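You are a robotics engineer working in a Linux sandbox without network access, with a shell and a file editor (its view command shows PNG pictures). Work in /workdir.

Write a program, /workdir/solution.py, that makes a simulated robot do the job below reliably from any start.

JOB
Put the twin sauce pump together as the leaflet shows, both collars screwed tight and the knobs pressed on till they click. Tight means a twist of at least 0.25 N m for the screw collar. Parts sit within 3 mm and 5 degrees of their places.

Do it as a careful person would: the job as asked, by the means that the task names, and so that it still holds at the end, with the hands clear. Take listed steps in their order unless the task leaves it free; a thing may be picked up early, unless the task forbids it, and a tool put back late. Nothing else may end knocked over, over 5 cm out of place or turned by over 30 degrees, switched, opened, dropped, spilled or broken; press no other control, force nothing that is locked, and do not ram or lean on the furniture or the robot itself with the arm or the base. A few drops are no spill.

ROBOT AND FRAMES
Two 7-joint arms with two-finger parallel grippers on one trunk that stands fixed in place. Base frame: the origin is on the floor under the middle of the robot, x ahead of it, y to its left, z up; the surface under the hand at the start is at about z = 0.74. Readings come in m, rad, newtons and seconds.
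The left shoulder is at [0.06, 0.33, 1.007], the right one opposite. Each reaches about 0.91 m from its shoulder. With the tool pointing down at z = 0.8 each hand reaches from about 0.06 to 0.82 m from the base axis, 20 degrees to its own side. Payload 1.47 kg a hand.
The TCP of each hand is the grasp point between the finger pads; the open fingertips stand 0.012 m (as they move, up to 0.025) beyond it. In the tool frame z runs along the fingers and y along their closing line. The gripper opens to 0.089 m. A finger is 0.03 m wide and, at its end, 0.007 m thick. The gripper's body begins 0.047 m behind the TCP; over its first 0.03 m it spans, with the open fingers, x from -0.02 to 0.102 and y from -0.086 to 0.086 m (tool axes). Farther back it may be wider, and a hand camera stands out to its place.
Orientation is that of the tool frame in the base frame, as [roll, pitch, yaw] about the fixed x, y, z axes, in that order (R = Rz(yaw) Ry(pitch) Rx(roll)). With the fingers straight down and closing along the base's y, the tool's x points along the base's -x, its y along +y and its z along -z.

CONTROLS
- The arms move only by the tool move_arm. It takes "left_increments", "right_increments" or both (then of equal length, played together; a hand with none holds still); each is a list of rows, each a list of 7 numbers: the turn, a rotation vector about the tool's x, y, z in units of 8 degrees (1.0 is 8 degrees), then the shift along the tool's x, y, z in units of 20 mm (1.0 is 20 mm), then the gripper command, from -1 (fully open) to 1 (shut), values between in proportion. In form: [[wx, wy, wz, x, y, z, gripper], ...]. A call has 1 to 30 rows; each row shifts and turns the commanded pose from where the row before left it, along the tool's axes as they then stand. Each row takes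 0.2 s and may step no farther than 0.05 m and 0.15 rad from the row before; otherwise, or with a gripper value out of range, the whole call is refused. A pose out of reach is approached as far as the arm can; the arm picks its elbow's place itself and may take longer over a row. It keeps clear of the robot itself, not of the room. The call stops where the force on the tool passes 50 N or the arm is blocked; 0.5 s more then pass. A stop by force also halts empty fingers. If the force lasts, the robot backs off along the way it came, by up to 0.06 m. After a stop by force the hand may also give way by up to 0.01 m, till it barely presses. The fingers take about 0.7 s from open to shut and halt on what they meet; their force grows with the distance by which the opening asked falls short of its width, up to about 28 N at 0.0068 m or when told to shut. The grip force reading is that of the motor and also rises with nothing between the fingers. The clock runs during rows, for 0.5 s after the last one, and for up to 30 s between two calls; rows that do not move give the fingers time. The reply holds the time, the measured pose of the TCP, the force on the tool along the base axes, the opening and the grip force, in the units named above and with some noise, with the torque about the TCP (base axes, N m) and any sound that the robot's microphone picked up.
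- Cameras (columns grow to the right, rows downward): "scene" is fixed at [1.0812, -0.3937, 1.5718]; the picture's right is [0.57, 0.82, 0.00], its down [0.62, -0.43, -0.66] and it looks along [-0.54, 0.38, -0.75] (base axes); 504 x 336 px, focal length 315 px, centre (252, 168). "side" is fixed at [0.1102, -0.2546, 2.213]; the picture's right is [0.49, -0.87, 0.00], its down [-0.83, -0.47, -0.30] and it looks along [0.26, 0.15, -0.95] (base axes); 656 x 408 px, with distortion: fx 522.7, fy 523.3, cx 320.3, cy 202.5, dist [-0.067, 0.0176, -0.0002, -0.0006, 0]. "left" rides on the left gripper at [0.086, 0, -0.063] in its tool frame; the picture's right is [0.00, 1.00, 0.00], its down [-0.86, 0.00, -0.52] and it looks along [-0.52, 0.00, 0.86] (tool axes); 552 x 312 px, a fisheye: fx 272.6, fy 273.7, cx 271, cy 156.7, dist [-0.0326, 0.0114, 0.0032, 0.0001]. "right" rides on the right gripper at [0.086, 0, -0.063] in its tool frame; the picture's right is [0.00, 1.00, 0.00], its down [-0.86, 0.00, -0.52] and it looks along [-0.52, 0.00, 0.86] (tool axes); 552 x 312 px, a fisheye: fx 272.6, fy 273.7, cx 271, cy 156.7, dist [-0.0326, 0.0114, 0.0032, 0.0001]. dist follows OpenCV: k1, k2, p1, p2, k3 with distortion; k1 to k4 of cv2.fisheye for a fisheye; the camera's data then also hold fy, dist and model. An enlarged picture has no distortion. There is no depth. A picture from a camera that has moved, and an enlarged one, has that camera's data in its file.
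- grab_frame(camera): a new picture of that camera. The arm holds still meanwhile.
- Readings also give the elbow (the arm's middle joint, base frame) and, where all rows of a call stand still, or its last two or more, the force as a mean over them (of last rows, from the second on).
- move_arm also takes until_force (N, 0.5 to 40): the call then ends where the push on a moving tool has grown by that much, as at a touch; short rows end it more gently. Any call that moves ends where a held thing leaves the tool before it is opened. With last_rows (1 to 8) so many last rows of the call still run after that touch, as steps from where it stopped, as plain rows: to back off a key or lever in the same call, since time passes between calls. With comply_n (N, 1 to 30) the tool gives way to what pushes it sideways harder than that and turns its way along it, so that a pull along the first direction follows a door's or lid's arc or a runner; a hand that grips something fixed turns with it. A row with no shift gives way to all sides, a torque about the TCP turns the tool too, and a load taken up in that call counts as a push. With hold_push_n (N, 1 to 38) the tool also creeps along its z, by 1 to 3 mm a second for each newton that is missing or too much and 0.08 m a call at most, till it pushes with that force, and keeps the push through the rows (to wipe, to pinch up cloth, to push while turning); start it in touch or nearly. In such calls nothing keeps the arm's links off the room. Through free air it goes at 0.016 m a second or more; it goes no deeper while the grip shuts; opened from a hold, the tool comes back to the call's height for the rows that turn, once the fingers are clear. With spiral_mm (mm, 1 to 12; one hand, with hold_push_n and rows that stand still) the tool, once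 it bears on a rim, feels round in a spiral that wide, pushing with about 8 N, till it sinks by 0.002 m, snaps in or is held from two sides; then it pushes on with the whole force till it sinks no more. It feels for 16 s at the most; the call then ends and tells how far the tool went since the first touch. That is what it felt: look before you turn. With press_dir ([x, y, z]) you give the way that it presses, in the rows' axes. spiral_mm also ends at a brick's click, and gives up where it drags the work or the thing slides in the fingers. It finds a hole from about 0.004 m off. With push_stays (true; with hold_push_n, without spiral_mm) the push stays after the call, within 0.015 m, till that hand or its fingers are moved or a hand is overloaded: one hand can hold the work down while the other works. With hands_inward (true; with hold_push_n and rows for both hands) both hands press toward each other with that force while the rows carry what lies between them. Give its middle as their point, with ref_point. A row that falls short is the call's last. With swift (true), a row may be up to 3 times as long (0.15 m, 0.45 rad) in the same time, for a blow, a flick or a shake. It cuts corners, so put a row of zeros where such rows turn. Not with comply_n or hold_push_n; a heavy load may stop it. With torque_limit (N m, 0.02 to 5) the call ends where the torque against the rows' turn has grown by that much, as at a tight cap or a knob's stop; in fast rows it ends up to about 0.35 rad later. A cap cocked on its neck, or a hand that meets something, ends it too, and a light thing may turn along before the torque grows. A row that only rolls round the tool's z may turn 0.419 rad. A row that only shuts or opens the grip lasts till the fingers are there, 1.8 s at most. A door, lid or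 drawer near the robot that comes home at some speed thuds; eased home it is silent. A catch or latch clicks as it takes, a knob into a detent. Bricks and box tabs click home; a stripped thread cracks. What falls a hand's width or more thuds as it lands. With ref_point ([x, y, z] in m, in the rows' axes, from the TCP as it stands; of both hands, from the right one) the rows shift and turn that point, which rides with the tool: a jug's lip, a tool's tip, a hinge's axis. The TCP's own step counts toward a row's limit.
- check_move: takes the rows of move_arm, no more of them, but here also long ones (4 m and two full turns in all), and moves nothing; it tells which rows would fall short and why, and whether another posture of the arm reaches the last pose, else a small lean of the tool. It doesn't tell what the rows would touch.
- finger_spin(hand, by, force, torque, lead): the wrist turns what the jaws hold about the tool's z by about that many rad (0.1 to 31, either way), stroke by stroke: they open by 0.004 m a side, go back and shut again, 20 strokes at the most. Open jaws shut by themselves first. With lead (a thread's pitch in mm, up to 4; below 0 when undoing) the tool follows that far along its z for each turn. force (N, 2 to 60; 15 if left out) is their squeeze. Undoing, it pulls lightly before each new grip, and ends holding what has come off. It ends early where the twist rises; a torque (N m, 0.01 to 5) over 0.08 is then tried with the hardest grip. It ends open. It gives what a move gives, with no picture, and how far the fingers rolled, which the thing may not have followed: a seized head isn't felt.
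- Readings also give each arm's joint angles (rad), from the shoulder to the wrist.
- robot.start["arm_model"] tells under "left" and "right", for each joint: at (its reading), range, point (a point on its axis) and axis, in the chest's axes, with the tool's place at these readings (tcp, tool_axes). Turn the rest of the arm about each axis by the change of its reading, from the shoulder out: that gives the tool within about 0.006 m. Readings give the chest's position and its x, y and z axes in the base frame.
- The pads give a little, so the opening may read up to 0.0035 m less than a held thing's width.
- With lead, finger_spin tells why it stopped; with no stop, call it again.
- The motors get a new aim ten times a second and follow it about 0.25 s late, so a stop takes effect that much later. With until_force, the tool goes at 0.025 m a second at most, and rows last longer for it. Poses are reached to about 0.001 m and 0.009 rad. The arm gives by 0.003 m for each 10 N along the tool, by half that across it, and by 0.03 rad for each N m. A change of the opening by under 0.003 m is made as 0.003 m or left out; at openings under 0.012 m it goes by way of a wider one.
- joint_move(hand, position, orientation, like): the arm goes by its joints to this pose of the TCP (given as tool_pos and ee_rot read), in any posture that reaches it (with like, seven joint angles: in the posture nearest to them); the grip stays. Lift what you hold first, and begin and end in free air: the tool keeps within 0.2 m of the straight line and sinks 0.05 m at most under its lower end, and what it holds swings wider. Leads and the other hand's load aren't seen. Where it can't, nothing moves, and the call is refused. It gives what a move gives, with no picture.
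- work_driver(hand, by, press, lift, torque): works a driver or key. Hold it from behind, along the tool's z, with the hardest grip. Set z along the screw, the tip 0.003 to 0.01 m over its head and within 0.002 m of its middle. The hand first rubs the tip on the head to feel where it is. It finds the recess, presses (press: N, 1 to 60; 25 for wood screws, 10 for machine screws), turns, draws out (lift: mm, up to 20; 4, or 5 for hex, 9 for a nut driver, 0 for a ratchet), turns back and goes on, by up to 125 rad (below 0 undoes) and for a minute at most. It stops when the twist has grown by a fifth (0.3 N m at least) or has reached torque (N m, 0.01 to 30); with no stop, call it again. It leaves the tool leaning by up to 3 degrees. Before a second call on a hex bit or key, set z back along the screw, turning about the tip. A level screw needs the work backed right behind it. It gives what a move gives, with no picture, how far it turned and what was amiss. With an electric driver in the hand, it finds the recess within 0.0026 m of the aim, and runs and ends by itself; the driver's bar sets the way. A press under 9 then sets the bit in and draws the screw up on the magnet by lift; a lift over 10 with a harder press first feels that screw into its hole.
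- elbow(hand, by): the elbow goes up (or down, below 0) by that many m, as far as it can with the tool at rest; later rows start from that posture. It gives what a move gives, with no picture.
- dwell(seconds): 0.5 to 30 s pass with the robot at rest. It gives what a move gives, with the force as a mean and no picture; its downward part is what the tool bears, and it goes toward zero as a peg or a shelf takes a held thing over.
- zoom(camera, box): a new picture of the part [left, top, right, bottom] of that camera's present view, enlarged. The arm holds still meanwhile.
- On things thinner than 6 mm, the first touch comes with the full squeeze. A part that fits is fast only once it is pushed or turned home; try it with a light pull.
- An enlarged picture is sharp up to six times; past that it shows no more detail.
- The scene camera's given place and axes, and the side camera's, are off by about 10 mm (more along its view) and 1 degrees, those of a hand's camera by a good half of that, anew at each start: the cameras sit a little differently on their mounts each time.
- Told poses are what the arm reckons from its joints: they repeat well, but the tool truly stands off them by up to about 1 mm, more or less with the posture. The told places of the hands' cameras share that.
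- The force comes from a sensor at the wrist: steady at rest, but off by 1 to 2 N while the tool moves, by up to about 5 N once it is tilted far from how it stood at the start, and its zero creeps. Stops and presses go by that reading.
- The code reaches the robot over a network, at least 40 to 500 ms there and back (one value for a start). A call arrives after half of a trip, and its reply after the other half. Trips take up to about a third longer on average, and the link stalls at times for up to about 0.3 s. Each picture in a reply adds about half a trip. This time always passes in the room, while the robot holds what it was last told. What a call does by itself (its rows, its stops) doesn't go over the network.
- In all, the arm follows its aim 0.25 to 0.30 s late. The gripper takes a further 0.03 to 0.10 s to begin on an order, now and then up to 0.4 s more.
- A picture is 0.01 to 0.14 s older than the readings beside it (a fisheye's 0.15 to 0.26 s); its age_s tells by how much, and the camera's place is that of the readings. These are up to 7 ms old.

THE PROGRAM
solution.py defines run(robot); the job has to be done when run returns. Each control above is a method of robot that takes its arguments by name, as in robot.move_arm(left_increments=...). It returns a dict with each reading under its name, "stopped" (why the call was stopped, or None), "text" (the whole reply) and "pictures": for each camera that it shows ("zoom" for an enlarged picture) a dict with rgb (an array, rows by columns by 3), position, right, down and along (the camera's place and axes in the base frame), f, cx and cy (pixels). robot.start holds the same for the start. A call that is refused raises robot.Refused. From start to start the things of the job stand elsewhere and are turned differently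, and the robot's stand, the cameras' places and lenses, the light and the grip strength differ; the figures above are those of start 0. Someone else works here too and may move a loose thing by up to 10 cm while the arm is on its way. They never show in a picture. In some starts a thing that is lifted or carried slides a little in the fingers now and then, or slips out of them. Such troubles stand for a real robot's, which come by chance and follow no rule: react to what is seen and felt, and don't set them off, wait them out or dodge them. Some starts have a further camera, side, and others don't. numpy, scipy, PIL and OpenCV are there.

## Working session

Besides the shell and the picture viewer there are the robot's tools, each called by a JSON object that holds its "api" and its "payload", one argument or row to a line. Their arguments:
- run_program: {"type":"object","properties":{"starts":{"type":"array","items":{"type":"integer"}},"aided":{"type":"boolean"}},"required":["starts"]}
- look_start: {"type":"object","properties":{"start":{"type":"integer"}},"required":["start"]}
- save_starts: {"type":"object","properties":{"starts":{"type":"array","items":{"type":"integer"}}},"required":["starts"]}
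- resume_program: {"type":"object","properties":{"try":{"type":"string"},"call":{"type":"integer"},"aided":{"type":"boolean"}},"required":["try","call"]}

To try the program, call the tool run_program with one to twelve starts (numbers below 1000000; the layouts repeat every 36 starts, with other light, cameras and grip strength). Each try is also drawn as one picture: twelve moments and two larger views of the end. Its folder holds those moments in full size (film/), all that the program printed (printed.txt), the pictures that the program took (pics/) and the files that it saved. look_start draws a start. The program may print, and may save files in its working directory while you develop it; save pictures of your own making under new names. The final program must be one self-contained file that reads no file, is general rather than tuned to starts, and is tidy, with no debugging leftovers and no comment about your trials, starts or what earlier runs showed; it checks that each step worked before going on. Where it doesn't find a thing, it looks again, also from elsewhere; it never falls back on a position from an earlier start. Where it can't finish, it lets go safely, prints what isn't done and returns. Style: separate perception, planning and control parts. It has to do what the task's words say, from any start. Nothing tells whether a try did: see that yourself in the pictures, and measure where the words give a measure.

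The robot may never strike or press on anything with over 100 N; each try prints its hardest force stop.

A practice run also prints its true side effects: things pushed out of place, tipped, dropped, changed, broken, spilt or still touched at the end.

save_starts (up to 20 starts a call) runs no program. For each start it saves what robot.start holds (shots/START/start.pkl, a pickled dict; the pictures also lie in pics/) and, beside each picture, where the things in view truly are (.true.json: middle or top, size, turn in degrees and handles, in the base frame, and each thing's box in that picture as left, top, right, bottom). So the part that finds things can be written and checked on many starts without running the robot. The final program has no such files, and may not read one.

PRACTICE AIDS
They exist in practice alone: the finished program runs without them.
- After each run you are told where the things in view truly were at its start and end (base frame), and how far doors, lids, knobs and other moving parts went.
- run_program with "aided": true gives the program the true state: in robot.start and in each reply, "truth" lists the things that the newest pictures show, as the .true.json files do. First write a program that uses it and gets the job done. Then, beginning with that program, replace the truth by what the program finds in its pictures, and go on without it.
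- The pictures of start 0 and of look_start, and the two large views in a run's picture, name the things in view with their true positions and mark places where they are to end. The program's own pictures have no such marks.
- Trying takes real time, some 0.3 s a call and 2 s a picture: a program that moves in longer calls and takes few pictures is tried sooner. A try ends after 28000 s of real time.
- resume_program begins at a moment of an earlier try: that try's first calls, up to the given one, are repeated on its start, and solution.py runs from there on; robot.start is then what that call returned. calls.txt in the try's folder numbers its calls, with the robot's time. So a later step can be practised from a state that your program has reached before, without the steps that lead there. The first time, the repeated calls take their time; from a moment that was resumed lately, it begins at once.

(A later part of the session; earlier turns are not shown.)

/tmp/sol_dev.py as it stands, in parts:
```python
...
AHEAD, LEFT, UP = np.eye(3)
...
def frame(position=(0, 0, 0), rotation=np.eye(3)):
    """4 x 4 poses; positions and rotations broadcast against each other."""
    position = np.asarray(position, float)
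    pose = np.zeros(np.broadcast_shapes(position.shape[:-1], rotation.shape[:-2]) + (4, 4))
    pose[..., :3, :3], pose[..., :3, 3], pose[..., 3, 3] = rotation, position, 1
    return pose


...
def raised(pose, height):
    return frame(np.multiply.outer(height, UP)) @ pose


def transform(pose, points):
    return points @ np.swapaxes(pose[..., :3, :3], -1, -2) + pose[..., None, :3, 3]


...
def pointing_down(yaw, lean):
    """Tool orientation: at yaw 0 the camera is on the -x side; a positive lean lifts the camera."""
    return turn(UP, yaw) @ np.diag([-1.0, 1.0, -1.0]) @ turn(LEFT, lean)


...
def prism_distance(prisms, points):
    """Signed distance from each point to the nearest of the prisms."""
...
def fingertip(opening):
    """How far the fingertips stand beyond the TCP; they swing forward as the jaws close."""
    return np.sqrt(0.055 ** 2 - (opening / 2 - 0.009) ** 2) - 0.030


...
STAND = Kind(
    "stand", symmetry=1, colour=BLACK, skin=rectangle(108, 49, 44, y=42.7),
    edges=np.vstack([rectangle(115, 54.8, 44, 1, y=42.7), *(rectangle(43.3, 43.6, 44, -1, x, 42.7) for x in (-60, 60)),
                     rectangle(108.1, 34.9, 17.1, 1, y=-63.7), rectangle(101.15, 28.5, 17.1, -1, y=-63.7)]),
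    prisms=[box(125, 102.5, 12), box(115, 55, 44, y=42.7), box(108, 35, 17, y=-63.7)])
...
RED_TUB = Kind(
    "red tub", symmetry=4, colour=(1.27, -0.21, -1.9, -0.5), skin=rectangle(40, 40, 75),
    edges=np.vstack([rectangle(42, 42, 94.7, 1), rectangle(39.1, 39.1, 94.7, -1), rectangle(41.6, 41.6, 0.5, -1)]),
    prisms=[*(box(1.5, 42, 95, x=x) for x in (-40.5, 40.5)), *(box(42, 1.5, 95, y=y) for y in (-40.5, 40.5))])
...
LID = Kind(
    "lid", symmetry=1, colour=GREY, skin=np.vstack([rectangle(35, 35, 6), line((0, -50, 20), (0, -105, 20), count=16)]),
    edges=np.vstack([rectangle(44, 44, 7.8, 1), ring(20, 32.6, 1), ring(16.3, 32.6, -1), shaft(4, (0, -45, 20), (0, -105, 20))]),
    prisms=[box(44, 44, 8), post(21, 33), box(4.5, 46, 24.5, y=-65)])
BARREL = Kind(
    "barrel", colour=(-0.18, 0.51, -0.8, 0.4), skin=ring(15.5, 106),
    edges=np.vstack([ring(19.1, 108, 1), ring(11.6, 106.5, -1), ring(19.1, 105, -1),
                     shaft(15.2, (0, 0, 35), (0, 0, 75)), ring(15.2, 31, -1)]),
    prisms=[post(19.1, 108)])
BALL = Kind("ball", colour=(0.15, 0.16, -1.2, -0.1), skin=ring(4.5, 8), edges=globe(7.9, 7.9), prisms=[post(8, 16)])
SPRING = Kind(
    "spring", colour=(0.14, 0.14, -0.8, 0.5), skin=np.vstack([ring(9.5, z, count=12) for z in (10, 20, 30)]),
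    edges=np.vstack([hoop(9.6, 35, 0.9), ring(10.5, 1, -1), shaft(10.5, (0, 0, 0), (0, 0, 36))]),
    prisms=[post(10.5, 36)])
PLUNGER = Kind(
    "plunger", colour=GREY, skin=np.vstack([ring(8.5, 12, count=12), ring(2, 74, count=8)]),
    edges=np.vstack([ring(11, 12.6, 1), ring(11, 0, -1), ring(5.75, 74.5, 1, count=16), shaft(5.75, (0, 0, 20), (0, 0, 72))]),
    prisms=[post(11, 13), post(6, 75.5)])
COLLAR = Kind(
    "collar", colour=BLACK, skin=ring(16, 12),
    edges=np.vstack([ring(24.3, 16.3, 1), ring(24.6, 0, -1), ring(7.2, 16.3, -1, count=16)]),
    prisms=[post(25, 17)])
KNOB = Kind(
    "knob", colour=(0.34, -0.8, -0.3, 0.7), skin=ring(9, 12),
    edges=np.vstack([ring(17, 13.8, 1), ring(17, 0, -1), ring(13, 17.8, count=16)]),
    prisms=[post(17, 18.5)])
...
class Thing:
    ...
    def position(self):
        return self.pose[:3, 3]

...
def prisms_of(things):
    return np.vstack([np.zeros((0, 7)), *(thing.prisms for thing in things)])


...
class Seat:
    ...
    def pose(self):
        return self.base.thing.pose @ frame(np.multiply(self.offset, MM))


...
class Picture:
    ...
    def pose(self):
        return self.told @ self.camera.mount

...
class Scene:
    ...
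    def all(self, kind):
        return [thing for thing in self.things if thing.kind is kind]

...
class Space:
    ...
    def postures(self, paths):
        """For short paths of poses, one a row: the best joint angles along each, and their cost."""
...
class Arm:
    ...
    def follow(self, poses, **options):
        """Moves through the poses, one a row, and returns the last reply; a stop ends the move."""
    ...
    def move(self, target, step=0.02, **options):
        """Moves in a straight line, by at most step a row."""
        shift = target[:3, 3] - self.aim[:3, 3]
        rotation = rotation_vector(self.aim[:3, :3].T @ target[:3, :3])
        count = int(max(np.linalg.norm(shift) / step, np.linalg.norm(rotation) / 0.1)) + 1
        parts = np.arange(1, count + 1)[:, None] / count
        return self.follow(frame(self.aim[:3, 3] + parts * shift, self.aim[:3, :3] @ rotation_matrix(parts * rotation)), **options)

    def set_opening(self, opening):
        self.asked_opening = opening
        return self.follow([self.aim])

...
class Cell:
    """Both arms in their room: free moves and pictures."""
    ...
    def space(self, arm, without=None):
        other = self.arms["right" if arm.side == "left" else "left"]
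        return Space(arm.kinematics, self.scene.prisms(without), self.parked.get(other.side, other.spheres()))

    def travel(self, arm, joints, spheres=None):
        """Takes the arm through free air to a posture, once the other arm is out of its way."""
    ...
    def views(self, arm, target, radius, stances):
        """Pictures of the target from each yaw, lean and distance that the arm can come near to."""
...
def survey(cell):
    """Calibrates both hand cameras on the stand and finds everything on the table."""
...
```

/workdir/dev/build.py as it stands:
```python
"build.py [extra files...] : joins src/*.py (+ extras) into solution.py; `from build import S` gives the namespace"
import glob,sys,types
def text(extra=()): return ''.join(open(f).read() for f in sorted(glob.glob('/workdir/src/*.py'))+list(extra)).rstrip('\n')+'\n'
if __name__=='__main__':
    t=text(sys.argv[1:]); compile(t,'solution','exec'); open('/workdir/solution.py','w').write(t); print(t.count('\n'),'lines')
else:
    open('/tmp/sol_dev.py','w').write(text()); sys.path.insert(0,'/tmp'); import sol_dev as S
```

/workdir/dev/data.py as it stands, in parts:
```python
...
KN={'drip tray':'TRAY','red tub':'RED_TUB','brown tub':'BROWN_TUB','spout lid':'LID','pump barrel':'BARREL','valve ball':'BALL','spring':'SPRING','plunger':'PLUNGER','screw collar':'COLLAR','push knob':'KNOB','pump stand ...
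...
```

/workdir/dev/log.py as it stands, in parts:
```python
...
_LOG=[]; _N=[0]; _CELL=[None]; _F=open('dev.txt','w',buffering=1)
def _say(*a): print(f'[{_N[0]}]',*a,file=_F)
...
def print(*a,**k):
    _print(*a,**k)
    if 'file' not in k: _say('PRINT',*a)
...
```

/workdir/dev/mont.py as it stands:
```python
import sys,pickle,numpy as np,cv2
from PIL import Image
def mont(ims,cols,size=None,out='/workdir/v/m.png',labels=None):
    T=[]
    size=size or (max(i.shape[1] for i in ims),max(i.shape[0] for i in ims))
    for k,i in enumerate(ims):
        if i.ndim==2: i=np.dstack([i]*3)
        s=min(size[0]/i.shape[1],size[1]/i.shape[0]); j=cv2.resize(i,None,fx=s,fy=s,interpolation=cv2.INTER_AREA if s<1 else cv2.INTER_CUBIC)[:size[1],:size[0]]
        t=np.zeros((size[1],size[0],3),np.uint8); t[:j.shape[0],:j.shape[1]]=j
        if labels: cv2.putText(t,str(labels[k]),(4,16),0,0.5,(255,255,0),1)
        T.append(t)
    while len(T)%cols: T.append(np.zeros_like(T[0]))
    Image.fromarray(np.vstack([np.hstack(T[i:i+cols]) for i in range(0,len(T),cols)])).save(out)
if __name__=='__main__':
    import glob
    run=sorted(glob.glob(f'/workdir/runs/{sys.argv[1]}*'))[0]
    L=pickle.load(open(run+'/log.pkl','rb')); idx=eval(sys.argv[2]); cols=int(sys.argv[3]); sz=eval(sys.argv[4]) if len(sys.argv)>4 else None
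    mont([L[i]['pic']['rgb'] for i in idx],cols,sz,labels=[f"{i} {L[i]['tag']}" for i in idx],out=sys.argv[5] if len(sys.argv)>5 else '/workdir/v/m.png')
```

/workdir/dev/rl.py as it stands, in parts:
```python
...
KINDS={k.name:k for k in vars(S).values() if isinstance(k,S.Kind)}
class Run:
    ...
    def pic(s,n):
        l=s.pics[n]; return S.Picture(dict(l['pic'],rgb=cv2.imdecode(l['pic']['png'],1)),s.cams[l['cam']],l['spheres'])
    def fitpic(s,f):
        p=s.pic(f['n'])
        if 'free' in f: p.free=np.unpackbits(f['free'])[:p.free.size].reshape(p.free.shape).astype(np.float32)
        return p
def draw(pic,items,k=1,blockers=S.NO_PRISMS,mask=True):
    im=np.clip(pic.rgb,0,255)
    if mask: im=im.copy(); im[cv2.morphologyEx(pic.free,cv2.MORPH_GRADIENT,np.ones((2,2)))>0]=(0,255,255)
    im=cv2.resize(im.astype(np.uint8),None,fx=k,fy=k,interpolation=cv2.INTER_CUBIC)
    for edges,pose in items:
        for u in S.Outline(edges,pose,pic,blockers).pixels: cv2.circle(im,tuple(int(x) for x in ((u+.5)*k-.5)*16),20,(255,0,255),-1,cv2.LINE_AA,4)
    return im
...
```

```bash
cd /workdir/runs; grep -v "calibrate" 016_start0/dev.txt | cut -c1-210 | sed -n '2,60p'; for s in 1 2 22; do echo == $s; grep -v STOP 016_start$s/dev.txt | tail -11 | cut -c1-150; done; grep STOP 016_start2/dev.txt | head -9 | cut -c1-200
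```

```text
[66] PLAN drip tray right lean 0 cost 0.0/0.7 open 72/63 lift 0.05/0.05 clock 140.1
[69] confirm drip tray True d[-2.4, 1.6, 0.0] r[0.0, 0.0, -0.2] sup 0.98 col 0.95
[73]    move_arm right STOP row 5 (right hand): the held thing left the tool [] ([377.1, 13.9, 818.9], [0.0, -0.5, -0.6], [0.07, 0.02, 0.0], 27.2)
[73] PRINT Trouble: a free move was stopped: stopped in row 5 (right hand): the held thing left the tool; the commanded pose is now the measured one
[84] update leaflet[723, 103] red tub[590, -202] brown tub[558, 190] rack[383, -165] rack[383, 210] lid[654, 385] lid[604, -309] barrel[753, -405] barrel[506, 419] collar[494, -297] collar[538, 287] knob[609, -
[84] PLAN drip tray right lean 0 cost 0.0/0.7 open 72/63 lift 0.05/0.05 clock 196.6
[87] confirm drip tray True d[0.6, -0.1, 0.0] r[0.0, 0.0, 0.1] sup 0.98 col 0.95
[95] held drip tray d[0.2, -0.1, 0.1] r[0.1, 0.1, 0.1] sup 0.95
[96] confirm stand True d[-0.1, 0.3, 0.0] r[0.0, 0.0, -0.0] sup 0.97 col 1.00
[99]    move_arm right STOP row 11 (right hand): touch [] ([512.6, -8.1, 781.3], [0.1, -0.2, 0.5], [-0.08, 0.03, 0.01], 54.1)
[99] insert True d[0.3, -0.2, -0.0] r[-0.1, 0.1, 0.1] F [0.1, -0.2, 0.5] sway [0.0, 0.0]
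[102] seated drip tray d[0.5, 0.3, -0.7] r[-0.6, 0.2, 0.2] sup 0.96 col 0.74
[102] PLAN red tub right lean 0 cost 0.0/0.0 open 21/21 lift 0.13/0.09 clock 233.3
[105] confirm red tub True d[1.1, 0.1, 0.0] r[0.0, 0.0, 0.1] sup 1.00 col 0.90
[112] held red tub d[-0.8, 0.0, 0.2] r[-0.0, -0.2, 0.1] sup 0.97
[113] confirm stand True d[0.0, 0.1, 0.0] r[0.0, 0.0, 0.1] sup 0.83 col 0.91
[116]    move_arm right STOP row 20 (right hand): touch [] ([618.6, 15.5, 844.4], [0.4, -0.5, -0.3], [0.05, 0.1, 0.01], 2.9)
[116] insert True d[-0.1, 0.4, -0.1] r[-0.0, 0.3, -0.2] F [0.4, -0.5, -0.3] sway [0.0, 0.0]
[119] seated red tub d[0.9, 0.7, 0.2] r[-0.0, 0.1, -0.1] sup 0.92 col 0.96
[119] PLAN brown tub left lean 0 cost 0.0/0.0 open 21/21 lift 0.13/0.09 clock 274.6
[124] confirm brown tub True d[0.2, 0.3, 0.0] r[0.0, 0.0, 0.2] sup 0.93 col 0.52
[132] held brown tub d[-0.7, 1.0, -0.5] r[-0.4, -0.3, -0.1] sup 0.93
[133] confirm stand True d[-0.3, -0.6, 0.0] r[0.0, 0.0, -0.0] sup 0.97 col 1.00
[136]    move_arm left STOP row 8 (left hand): touch [] ([580.4, -66.7, 874.8], [-0.3, -0.4, 0.8], [0.12, -0.05, 0.02], 2.9)
[138]    move_arm left STOP row 16 (left hand): touch [] ([579.5, -66.4, 844.8], [0.1, -0.4, 0.7], [0.12, 0.01, 0.01], 2.9)
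[138] insert True d[-1.2, 0.1, 1.0] r[-0.0, 0.5, -0.0] F [0.1, -0.4, 0.7] sway [0.0, 0.0]
[141] seated brown tub d[-0.1, 0.3, 0.2] r[0.1, -0.1, -0.1] sup 0.96 col 0.92
[141] PLAN lid left lean 0 cost 0.0/0.0 open 60/60 lift 0.07/0.05 clock 324.8
[144] confirm lid True d[0.9, -1.0, 0.0] r[0.0, 0.0, -1.1] sup 0.72 col 1.00
[148]    move_arm left STOP row 5 (left hand): the held thing left the tool [] ([655.7, 384.0, 830.8], [0.0, -0.2, 0.6], [0.02, 0.05, -0.01], 0.0)
[148] PRINT Trouble: a free move was stopped: stopped in row 5 (left hand): the held thing left the tool; the commanded pose is now the measured one
[160] update leaflet[723, 103] rack[383, -165] rack[383, 210] lid[604, -309] barrel[753, -405] barrel[506, 420] collar[494, -297] collar[538, 286] knob[609, -424] knob[470, 309] ball[384, 212] ball[384, -165] p
[160] PLAN lid left lean 0 cost 0.0/0.0 open 60/60 lift 0.07/0.05 clock 365.9
[163] confirm lid True d[0.7, -0.9, 0.0] r[0.0, 0.0, 0.2] sup 0.78 col 1.00
[171] held lid d[0.7, 0.4, -0.9] r[0.0, 0.1, -0.1] sup 0.63
[172] confirm red tub False d[0.0, 0.0, 0.0] r[0.0, 0.0, 0.0] sup 0.00 col 0.00
[172] PRINT Trouble: the red tub is not where it was
[172] PRINT Not done: the red tub is not where it was
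[172] END wall 583 cpu 42 clock 395.0
== 1
[135] confirm red tub True d[-1.8, -0.2, 0.0] r[0.0, 0.0, 0.1] sup 1.00 col 0.89
[154] insert False d[-0.4, -1.6, 2.7] r[0.1, 0.1, 0.3] F [0.1, 0.4, 0.4] sway [0.0, 0.0]
[156] held lid d[0.3, 0.5, -0.5] r[-0.1, -1.9, -0.1] sup 0.62
[157] confirm red tub True d[0.8, -1.3, 0.0] r[0.0, 0.0, -0.3] sup 1.00 col 0.90
[176] insert False d[-0.1, -1.1, 3.4] r[-0.0, 0.1, 0.2] F [-0.2, 0.5, 0.5] sway [0.0, 0.0]
[178] held lid d[-0.8, -0.3, 0.6] r[-0.0, -1.5, 0.0] sup 0.67
[179] confirm red tub True d[-0.5, -0.0, 0.0] r[0.0, 0.0, 0.3] sup 1.00 col 0.95
[198] insert False d[0.5, -0.9, 2.8] r[-0.0, -0.2, -0.2] F [0.6, 1.0, 0.5] sway [0.0, 0.0]
[199] PRINT Trouble: the lid does not go home
[199] PRINT Not done: the lid does not go home
[199] END wall 573 cpu 33 clock 345.9
== 2
[95] confirm stand True d[-3.4, -0.0, 0.0] r[0.0, 0.0, -0.1] sup 0.81 col 1.00
[114] insert False d[-2.0, -1.0, 32.0] r[-0.3, 0.1, 0.3] F [-0.2, -0.5, 0.6] sway [0.0, 0.0]
[116] held red tub d[-0.3, -0.2, -1.0] r[0.0, -0.1, -0.1] sup 0.98
[117] confirm stand True d[-0.8, 0.1, 0.0] r[0.0, 0.0, -0.0] sup 0.82 col 1.00
[136] insert False d[-1.7, -0.4, 33.5] r[0.1, -0.1, -0.1] F [0.2, -0.6, 0.2] sway [0.0, 0.0]
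[138] held red tub d[0.4, 0.2, 0.2] r[-0.1, 0.1, -0.0] sup 0.94
[139] confirm stand True d[0.5, -0.3, 0.0] r[0.0, 0.0, 0.0] sup 0.81 col 1.00
[158] insert False d[-1.5, -0.7, 33.4] r[-0.0, -0.4, 0.4] F [0.0, -0.5, 0.5] sway [0.0, 0.0]
[159] PRINT Trouble: the red tub does not go home
[159] PRINT Not done: the red tub does not go home
[159] END wall 452 cpu 29 clock 269.6
== 22
[114] held brown tub d[0.6, 0.5, -0.5] r[-0.0, 0.0, -0.1] sup 0.91
[115] confirm stand True d[-0.7, -2.7, 0.0] r[0.0, 0.0, 0.4] sup 0.78 col 0.38
[118] insert True d[0.3, -0.6, 0.3] r[-0.2, -0.0, 0.1] F [-0.7, 0.7, 2.5] sway [0.0, 0.0]
[121] seated brown tub d[-0.0, 0.1, 0.3] r[0.2, 0.2, 0.1] sup 0.96 col 1.00
[121] PLAN lid left lean 20 cost 0.0/0.0 open 60/60 lift 0.07/0.05 clock 241.2
[124] confirm lid True d[4.2, 2.4, 0.0] r[0.0, 0.0, 1.1] sup 0.61 col 1.00
[131] held lid d[-1.4, -0.6, 4.0] r[-0.1, 11.2, 0.5] sup 0.62
[132] confirm red tub False d[0.0, 0.0, 0.0] r[0.0, 0.0, 0.0] sup 0.00 col 0.88
[132] PRINT Trouble: the red tub is not where it was
[132] PRINT Not done: the red tub is not where it was
[132] END wall 414 cpu 31 clock 258.0
[81]    move_arm right STOP row 11 (right hand): touch [] ([549.8, -5.6, 781.4], [-0.2, -0.1, 0.6], [0.05, -0.06, 0.01], 53.9)
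[98]    move_arm right STOP row 8 (right hand): touch [] ([652.8, 16.3, 878.6], [0.0, -0.4, 0.3], [0.03, 0.03, 0.02], 2.9)
[100]    move_arm right STOP row 8 (right hand): touch [] ([652.4, 15.7, 878.5], [-0.3, -0.5, 0.5], [0.04, 0.03, 0.01], 2.9)
[102]    move_arm right STOP row 7 (right hand): touch [] ([653.8, 16.8, 878.3], [0.0, -0.3, 0.4], [0.02, 0.05, 0.01], 2.9)
[104]    move_arm right STOP row 7 (right hand): touch [] ([654.3, 15.6, 878.7], [-0.2, -0.5, 0.4], [0.08, 0.0, 0.02], 2.9)
[106]    move_arm right STOP row 8 (right hand): touch [] ([651.7, 16.9, 878.1], [-0.4, -0.6, 0.5], [0.01, 0.02, 0.02], 2.9)
[108]    move_arm right STOP row 8 (right hand): touch [] ([653.0, 15.0, 878.7], [-0.1, -0.4, 0.4], [0.03, 0.03, 0.02], 2.9)
[110]    move_arm right STOP row 7 (right hand): touch [] ([652.9, 17.6, 878.7], [-0.2, -0.4, 0.6], [0.04, 0.02, 0.01], 2.9)
[112]    move_arm right STOP row 8 (right hand): touch [] ([654.9, 17.0, 878.3], [0.0, -0.4, 0.5], [0.0, 0.06, 0.01], 2.9)
```

```bash
cd /workdir/dev; cat >> rl.py <<'E'
E
cat > sh.py <<'E'
from rl import *
import sys
ims=[];L=[]
for a in sys.argv[3:]:
    name,ns=a.split(':'); R=Run(name if 'start' in name else name.replace('_','_start'))
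    for n in eval('['+ns+']'):
        F=[f for f in R.fits if f['n']==n]
        if F: ims.append(draw(R.fitpic(F[0]),[(KINDS[f['kind']].edges,f['pose']) for f in F],1,F[-1].get('blockers',S.NO_PRISMS))); L.append(f"{name} {n} {F[0]['fit']} {F[0]['kind']}")
        else: ims.append(draw(R.pic(n),[])); L.append(f'{name} {n}')
mont(ims,int(sys.argv[1]),(int(sys.argv[2]),)*2,labels=L)
E
python3 sh.py 4 480 016_0:163,171,172 016_1:135 016_2:95 016_22:115,131,132
```

```text
(no output)
```

View /workdir/v/m.png

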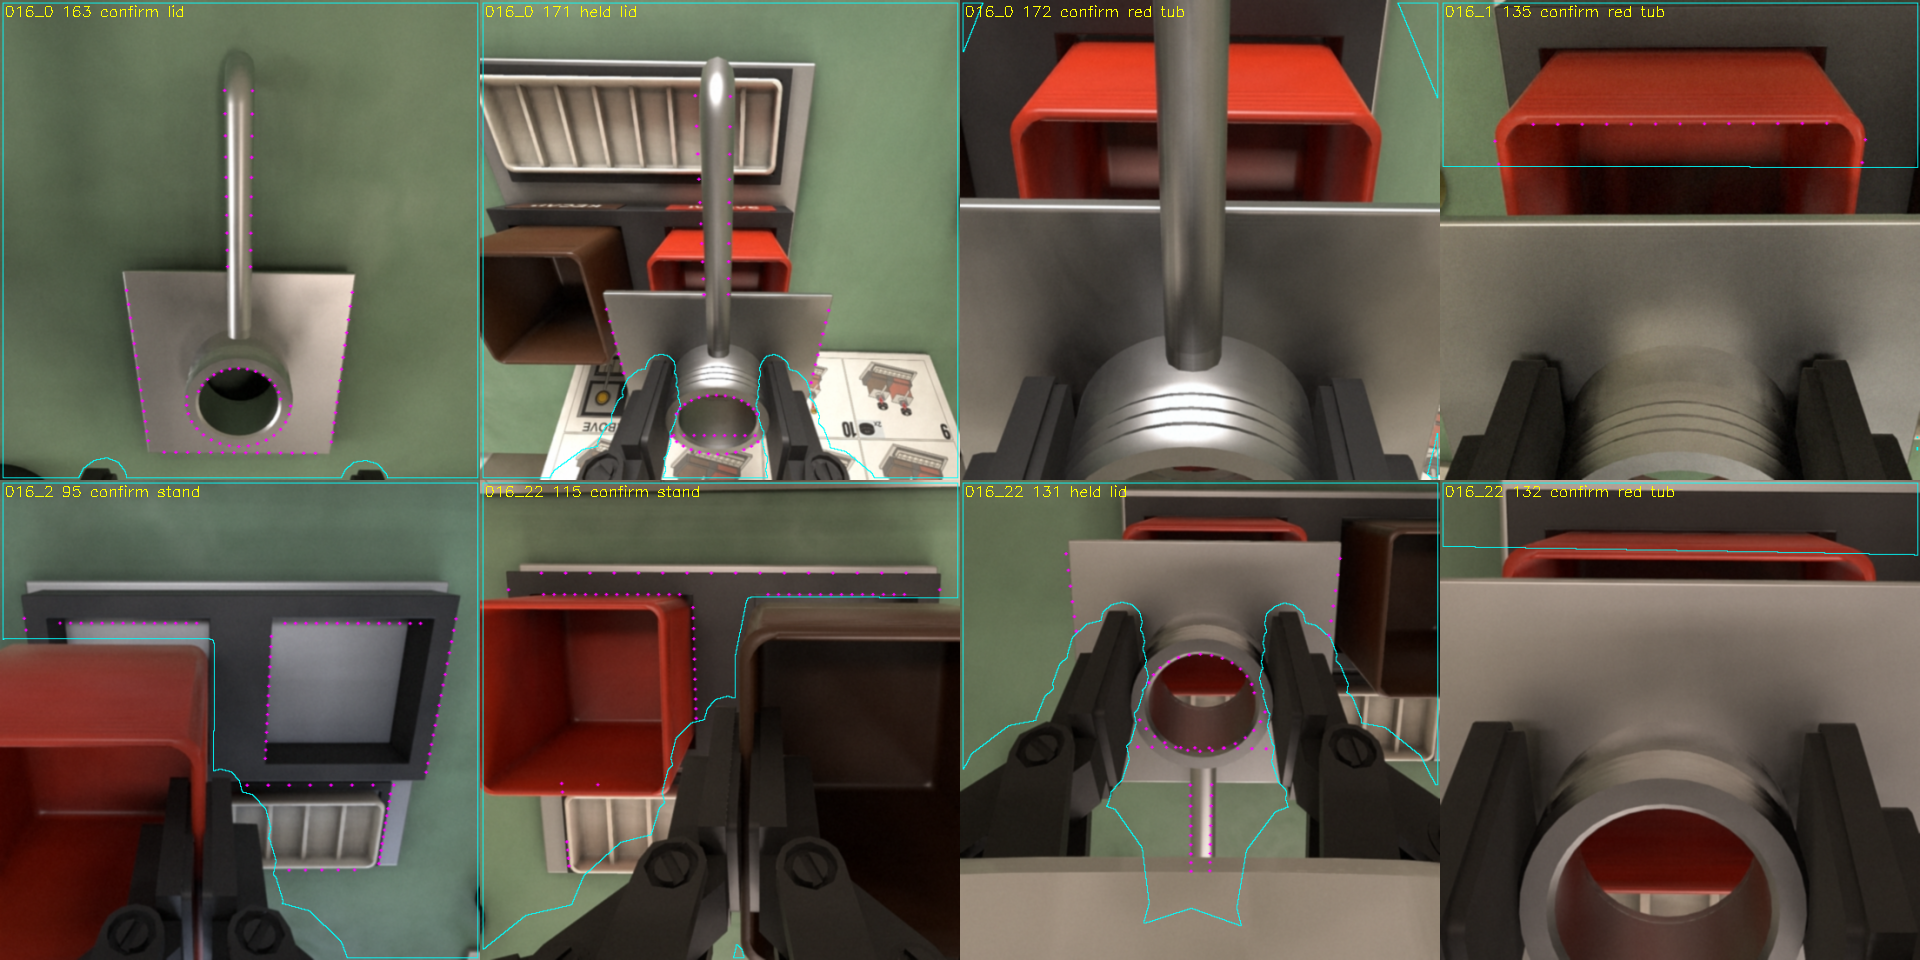

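```bash
cd /workdir/dev; cat > cmp.py <<'E'
from rl import *
from data import KN
import sys
for name in sys.argv[1:]:
    R=Run(name.replace('_','_start')); print('==',name,[l[:110] for l in open(R.dir+'/dev.txt') if 'calibrate' in l]); out=[]
    for f in R.fits:
        k=KINDS[f['kind']]; T=[t for t in R.calls[f['n']]['reply'].get('truth',[]) if getattr(S,KN[t['name']]) is k]
        c={S.STAND:(0,0,22),S.TRAY:(0,0,9),S.RED_TUB:(0,0,47.5),S.BROWN_TUB:(0,0,47.5),S.LID:(0,-33,16.3),S.BARREL:(0,0,54),S.BALL:(0,0,8),S.SPRING:(0,0,18),S.PLUNGER:(0,0,37.5),S.COLLAR:(0,0,8),S.KNOB:(0,0,9)}[k]
        p=S.transform(f['pose'],np.array([c])*.001)[0]; pic=R.pic(f['n']); v=pic.pose[:3,2]
        if T:
            e=min((p-t['centre'] for t in T),key=np.linalg.norm)*1000
            out.append(f"{f['n']} {R.side[R.pics[f['n']]['cam']][0]} {f['fit'][:4]} {k.name[:5]} ({e[0]:.1f} {e[1]:.1f} {e[2]:.1f}) v{np.degrees(np.arctan2(v[1],v[0])):.0f}")
    print(' | '.join(out))
E
python3 cmp.py 016_2 016_22 016_1
```

```text
== 016_2 ['[32] calibrate d[-1.3, -5.8, 0.4] r[0.0, 0.0, -0.4] mount d[5.2, 1.3, -3.9] r[-0.3, -0.0, 0.4] sup 0.97\n', '[64] calibrate d[2.8, -5.2, -0.3] r[0.0, 0.0, 0.2] mount d[2.2, 0.3, -12.1] r[0.2, 0.2, -0.2] sup 0.93\n']
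69 r conf drip  (-0.4 0.1 0.1) v102 | 77 r held drip  (-0.4 0.7 -0.0) v-88 | 78 r conf stand (-0.2 0.6 0.1) v-88 | 84 r seat drip  (0.3 0.5 0.7) v-88 | 87 r conf red t (-0.5 0.4 0.6) v58 | 94 r held red t (-0.6 -0.5 0.8) v-177 | 95 r conf stand (-3.6 0.6 0.1) v-177 | 116 r held red t (-1.0 0.2 0.8) v-178 | 117 r conf stand (-4.4 0.7 0.1) v-178 | 138 r held red t (-0.9 -0.3 0.3) v-179 | 139 r conf stand (-3.9 0.3 0.1) v-179
== 016_22 ['[32] calibrate d[-2.7, -5.5, -0.5] r[0.0, 0.0, 0.4] mount d[3.7, 6.6, -8.1] r[0.1, 0.1, -0.3] sup 0.97\n', '[64] calibrate d[-0.8, 1.5, -1.1] r[0.0, 0.0, 0.4] mount d[-0.5, -0.3, -2.6] r[-0.2, -0.0, -0.3] sup 0.96\n']
69 r conf drip  (-0.9 0.1 -0.8) v108 | 77 r held drip  (-0.5 -0.3 -0.8) v-92 | 78 r conf stand (0.1 -0.4 -0.8) v-92 | 84 r seat drip  (-0.9 -0.2 -0.3) v-92 | 87 r conf red t (-2.1 0.4 -0.3) v-153 | 94 r held red t (-1.0 0.5 -1.5) v-176 | 95 r conf stand (-0.5 0.2 -0.8) v-177 | 101 r seat red t (-0.7 0.0 -0.1) v173 | 106 l conf brown (-0.1 -1.1 -0.3) v-105 | 114 l held brown (-1.1 -1.4 0.1) v178 | 115 l conf stand (-1.2 -2.5 -0.8) v178 | 121 l seat brown (-0.6 -1.4 -0.0) v-179 | 124 l conf lid (3.7 0.8 -0.5) v-138 | 131 l held lid (1.1 0.1 -11.5) v178 | 132 l conf red t (-1.0 -0.1 -0.3) v178
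== 016_1 ['[32] calibrate d[-4.9, -4.4, -0.1] r[0.0, 0.0, -0.0] mount d[2.2, 4.4, -1.0] r[-0.3, -0.0, -0.0] sup 0.95\n', '[64] calibrate d[4.0, -5.9, -0.0] r[0.0, 0.0, -0.1] mount d[2.8, -1.9, -0.3] r[0.4, 0.1, 0.2] sup 0.91\n']
69 r conf drip  (0.6 -0.2 -0.1) v96 | 77 r held drip  (1.6 -0.3 0.3) v-87 | 78 r conf stand (1.9 -0.8 -0.1) v-87 | 84 r seat drip  (1.2 -0.4 0.3) v-87 | 87 r conf red t (0.5 -1.2 0.4) v-87 | 94 r held red t (1.0 -0.5 0.4) v-176 | 95 r conf stand (0.5 -1.2 -0.1) v-176 | 101 r seat red t (1.4 -0.9 -0.2) v-177 | 106 l conf brown (-0.2 -1.4 0.4) v-85 | 114 l held brown (-0.6 -0.2 -0.8) v94 | 115 l conf stand (-0.8 -1.2 -0.1) v93 | 123 l seat brown (-0.8 -1.1 0.1) v93 | 126 l conf lid (3.7 0.8 0.2) v-161 | 134 l held lid (3.3 -0.8 -1.2) v-177 | 135 l conf red t (-0.2 -1.1 0.4) v-177 | 156 l held lid (3.8 -1.2 -1.6) v-177 | 157 l conf red t (-0.4 -1.4 0.4) v-177 | 178 l held lid (3.8 -0.5 -2.4) v-178 | 179 l conf red t (-0.9 -1.4 0.4) v-178
```

```bash
cd /workdir/dev; python3 - <<'E'
from rl import *
R=Run('016_start2'); F={f['n']:f for f in R.fits}; f=F[95]
a=draw(R.fitpic(f),[(S.STAND.edges,f['pose'])],3,f['blockers'],False)[300:1400,700:]
R=Run('016_start1'); F={f['n']:f for f in R.fits}
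b=draw(R.pic(126),[(S.LID.edges,F[126]['pose'])],2,mask=False)
mont([a,b],2,(950,1000))
E
```

```text
(no output)
```

View /workdir/v/m.png

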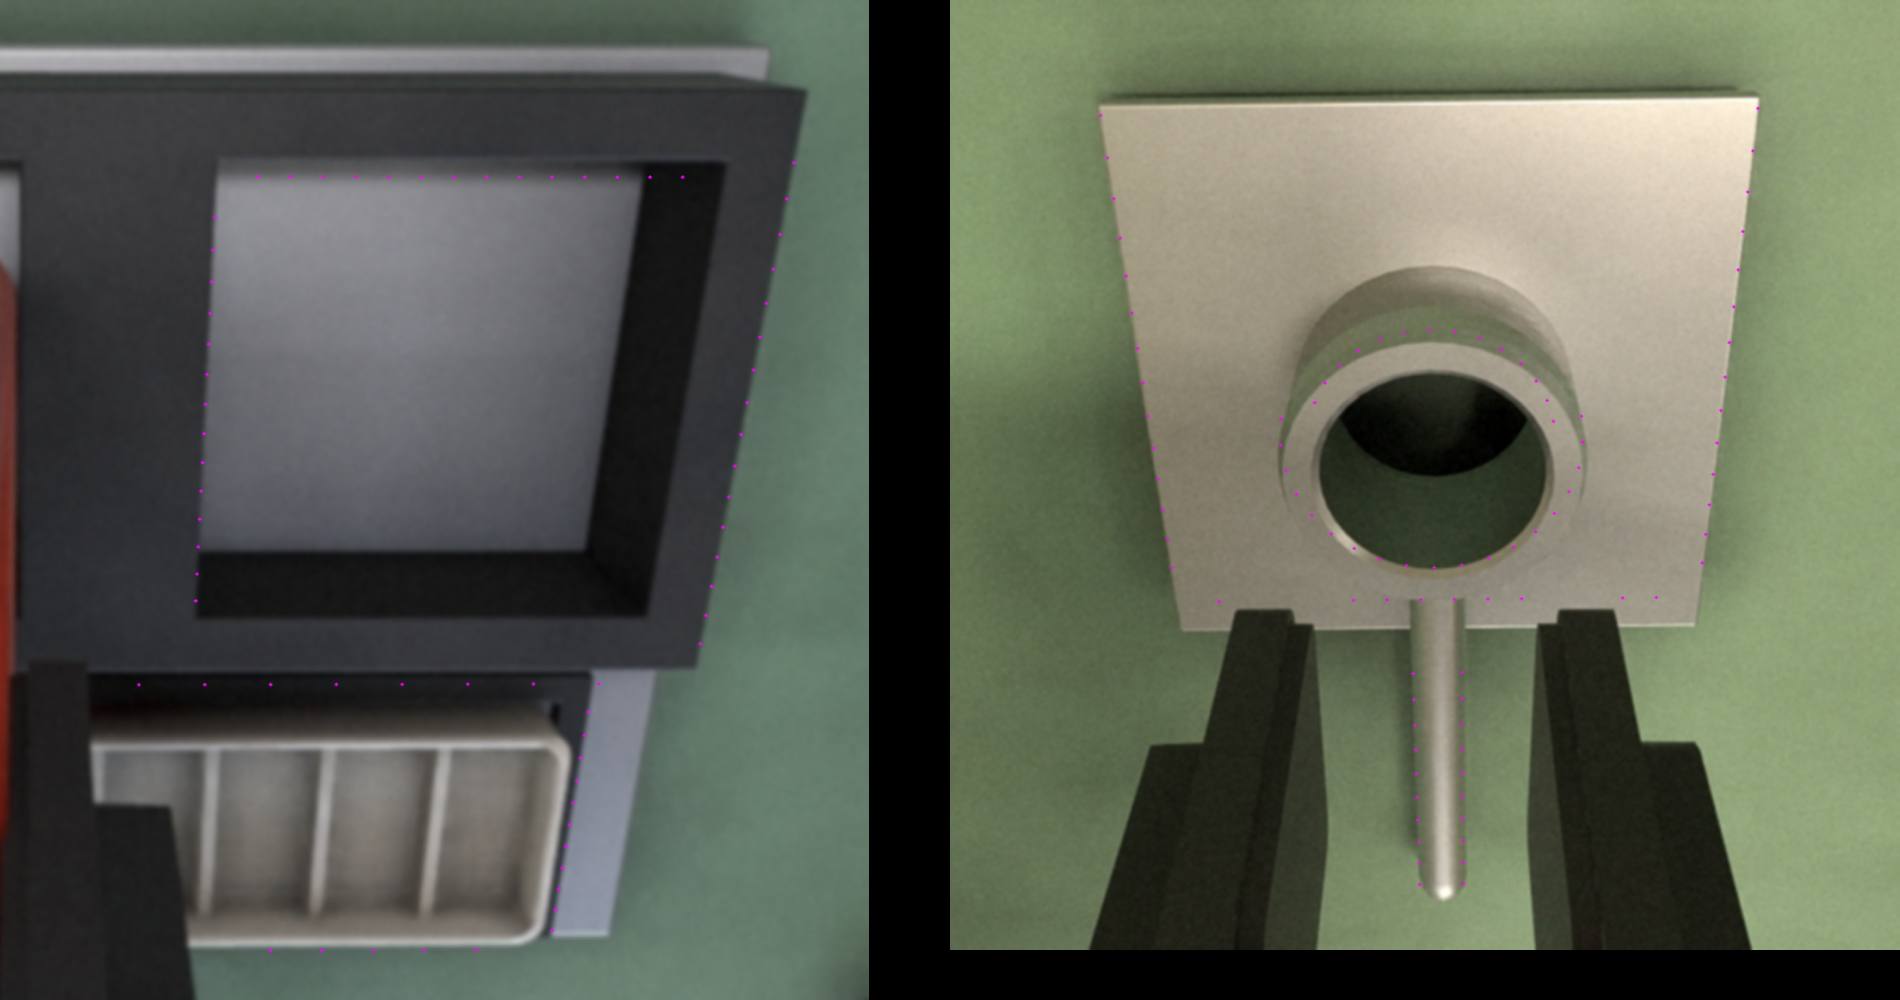

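```bash
cd /workdir/dev; cat > x2.py <<'E'


def run(robot):
    cell=Cell(robot); survey(cell); arm=cell.arms['right']; sc=cell.scene
    for kind in (LID,BARREL,SPRING,PLUNGER,COLLAR,KNOB,BALL,RED_TUB):
        th=min(sc.all(kind),key=lambda t:t.position[1]); h=th.hull; c=(h.min(0)+h.max(0))/2; r=np.linalg.norm(h-c,axis=1).max()+.008
        pics=cell.views(arm,c,r,[(y,l,max(.2,r+.14)) for y,l in((-20,-20),(70,0),(160,15),(250,-15))])
        _LOG.append(dict(n=0,study=kind.name,pose=th.pose,pics=[p.n for p in pics]))
    g=np.stack(np.meshgrid(np.arange(.4,.6,.01),np.arange(-.4,0,.01),[.74]),-1).reshape(-1,3); p=g[prism_distance(prisms_of(sc.things),g).argmax()]
    q,c=cell.space(arm).postures(frame(p+.1*UP,pointing_down(np.array([0,1.5,3,-1.5]),0))[:,None]); cell.travel(arm,q[c.argmin(),0])
    for w in (0,.02,.05):
        arm.set_opening(w); arm.move(raised(arm.aim,.74+fingertip(w)+.004-arm.aim[2,3]))
        arm.follow(raised(arm.aim,-np.arange(1,14)*.001),until_force=3); _say('touch',w,arm.opening,arm.pose[2,3]-sc.height,fingertip(w)); arm.move(raised(arm.aim,.02))
E
python3 build.py x2.py log.py
```

```text
1610 lines
```

{"api": "run_program", "payload": {
  "starts": [6,3],
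  "aided": true
}}

```text
start 6: the program ran to its end; ended at 297 s after 179 calls; force stops 0; side effects: none; picture: runs/017_start6/film.png
truly, at the start (base frame, m): pump stand middle [0.54, 0.005, 0.762], turned -90.0 degrees; drip tray middle [0.372, 0.026, 0.749], turned -95.0 degrees; red tub middle [0.645, -0.221, 0.787], turned -174.0 degrees; spout lid middle [0.794, 0.414, 0.756], turned 107.0 degrees; pump barrel middle [0.403, 0.393, 0.794], turned 141.0 degrees; valve ball middle [0.352, 0.253, 0.768], turned -96.0 degrees; spring middle [0.556, 0.329, 0.758], turned -35.0 degrees; plunger middle [0.399, 0.195, 0.777], turned 149.0 degrees; brown tub middle [0.633, 0.213, 0.787], turned -16.0 degrees; spout lid middle [0.705, -0.349, 0.756], turned -99.0 degrees; pump barrel middle [0.331, -0.206, 0.794], turned -98.0 degrees; valve ball middle [0.385, -0.165, 0.768], turned -90.0 degrees; spring middle [0.548, -0.153, 0.758], turned -101.0 degrees; plunger middle [0.496, -0.281, 0.777], turned 71.0 degrees; screw collar middle [0.529, 0.221, 0.748], turned -20.0 degrees; push knob middle [0.66, 0.373, 0.749], turned -169.0 degrees
truly, at the end (base frame, m): pump stand middle [0.54, 0.005, 0.762], turned -90.0 degrees; drip tray middle [0.372, 0.026, 0.749], turned -95.0 degrees; red tub middle [0.691, -0.169, 0.787], turned -173.0 degrees; spout lid middle [0.794, 0.414, 0.756], turned 107.0 degrees; pump barrel middle [0.403, 0.393, 0.794], turned 141.0 degrees; valve ball middle [0.352, 0.253, 0.768], turned -96.0 degrees; spring middle [0.556, 0.329, 0.758], turned -35.0 degrees; plunger middle [0.399, 0.195, 0.777], turned 149.0 degrees; brown tub middle [0.633, 0.213, 0.787], turned -16.0 degrees; spout lid middle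 [0.705, -0.349, 0.756], turned -99.0 degrees; pump barrel middle [0.331, -0.206, 0.794], turned -98.0 degrees; valve ball middle [0.385, -0.165, 0.768], turned -90.0 degrees; spring middle [0.548, -0.153, 0.758], turned -101.0 degrees; plunger middle [0.496, -0.281, 0.777], turned 71.0 degrees; screw collar middle [0.529, 0.221, 0.748], turned -20.0 degrees; push knob middle [0.66, 0.373, 0.749], turned -169.0 degrees

start 3: the program ran to its end; ended at 307 s after 180 calls; force stops 0; side effects: none; picture: runs/017_start3/film.png
truly, at the start (base frame, m): pump stand middle [0.579, -0.001, 0.762], turned -88.0 degrees; drip tray middle [0.378, 0.029, 0.749], turned -83.0 degrees; red tub middle [0.668, -0.233, 0.787], turned 8.0 degrees; spout lid middle [0.745, 0.359, 0.756], turned -104.0 degrees; pump barrel middle [0.327, 0.18, 0.794], turned 34.0 degrees; valve ball middle [0.388, 0.171, 0.768], turned -91.0 degrees; spring middle [0.373, 0.387, 0.758], turned 41.0 degrees; plunger middle [0.342, 0.252, 0.777], turned -55.0 degrees; brown tub middle [0.588, 0.233, 0.787], turned -172.0 degrees; spout lid middle [0.701, -0.408, 0.756], turned -153.0 degrees; pump barrel middle [0.538, -0.405, 0.794], turned -102.0 degrees; valve ball middle [0.358, -0.208, 0.768], turned -82.0 degrees; spring middle [0.433, -0.253, 0.758], turned -166.0 degrees; plunger middle [0.478, -0.193, 0.777], turned -146.0 degrees; screw collar middle [0.483, 0.195, 0.748], turned -117.0 degrees; push knob middle [0.717, 0.256, 0.749], turned 132.0 degrees
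truly, at the end (base frame, m): pump stand middle [0.579, -0.001, 0.762], turned -88.0 degrees; drip tray middle [0.378, 0.029, 0.749], turned -83.0 degrees; red tub middle [0.668, -0.233, 0.787], turned 8.0 degrees; spout lid middle [0.745, 0.359, 0.756], turned -104.0 degrees; pump barrel middle [0.327, 0.18, 0.794], turned 34.0 degrees; valve ball middle [0.388, 0.171, 0.768], turned -91.0 degrees; spring middle [0.373, 0.387, 0.758], turned 41.0 degrees; plunger middle [0.342, 0.252, 0.777], turned -55.0 degrees; brown tub middle [0.588, 0.233, 0.787], turned -172.0 degrees; spout lid middle [0.701, -0.408, 0.756], turned -153.0 degrees; pump barrel middle [0.539, -0.405, 0.794], turned -103.0 degrees; valve ball middle [0.358, -0.208, 0.768], turned -82.0 degrees; spring middle [0.433, -0.253, 0.758], turned -166.0 degrees; plunger middle [0.478, -0.193, 0.777], turned -146.0 degrees; screw collar middle [0.483, 0.195, 0.748], turned -117.0 degrees; push knob middle [0.717, 0.256, 0.749], turned 132.0 degrees
```

```bash
cd /workdir/dev; grep -h -E "touch 0|END|calib" ../runs/017_start*/dev.txt | cut -c1-150; python3 - <<'E'
from rl import *
R=Run('017_start6'); ims=[]
for l in R.log:
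    if 'study' in l and l['study'] not in('red tub','ball'): ims+=[np.clip(R.pic(n).rgb,0,255).astype(np.uint8) for n in (l['pics']+l['pics'])[:4:3]]
mont(ims,4,(500,500))
E
```

```text
[32] calibrate d[4.6, -8.2, 0.7] r[0.0, 0.0, -0.0] mount d[0.4, -0.3, 6.1] r[0.2, 1.0, 0.1] sup 0.94
[64] calibrate d[-3.5, -0.9, -0.1] r[0.0, 0.0, 0.2] mount d[0.5, 1.7, 0.4] r[-0.1, 0.2, -0.2] sup 0.95
[171] touch 0 0.0 0.036891179034032384 0.024258639865002145
[175] touch 0.02 0.0199 0.034691179034032404 0.024990908339470076
[179] touch 0.05 0.05 0.03179117903403239 0.022621288467691472
[180] END wall 426 cpu 39 clock 307.0
[32] calibrate d[-0.2, -4.8, -0.5] r[0.0, 0.0, -0.5] mount d[1.0, 3.9, -4.2] r[0.1, 0.3, 0.6] sup 0.90
[64] calibrate d[-2.7, 2.5, -0.6] r[0.0, 0.0, -0.2] mount d[-0.7, 0.5, 10.5] r[-0.0, -0.1, 0.2] sup 0.88
[170] touch 0 0.0 0.02514553183421031 0.024258639865002145
[174] touch 0.02 0.02 0.026045531834210323 0.024990908339470076
[178] touch 0.05 0.0499 0.023845531834210343 0.022621288467691472
[179] END wall 406 cpu 38 clock 297.0
```

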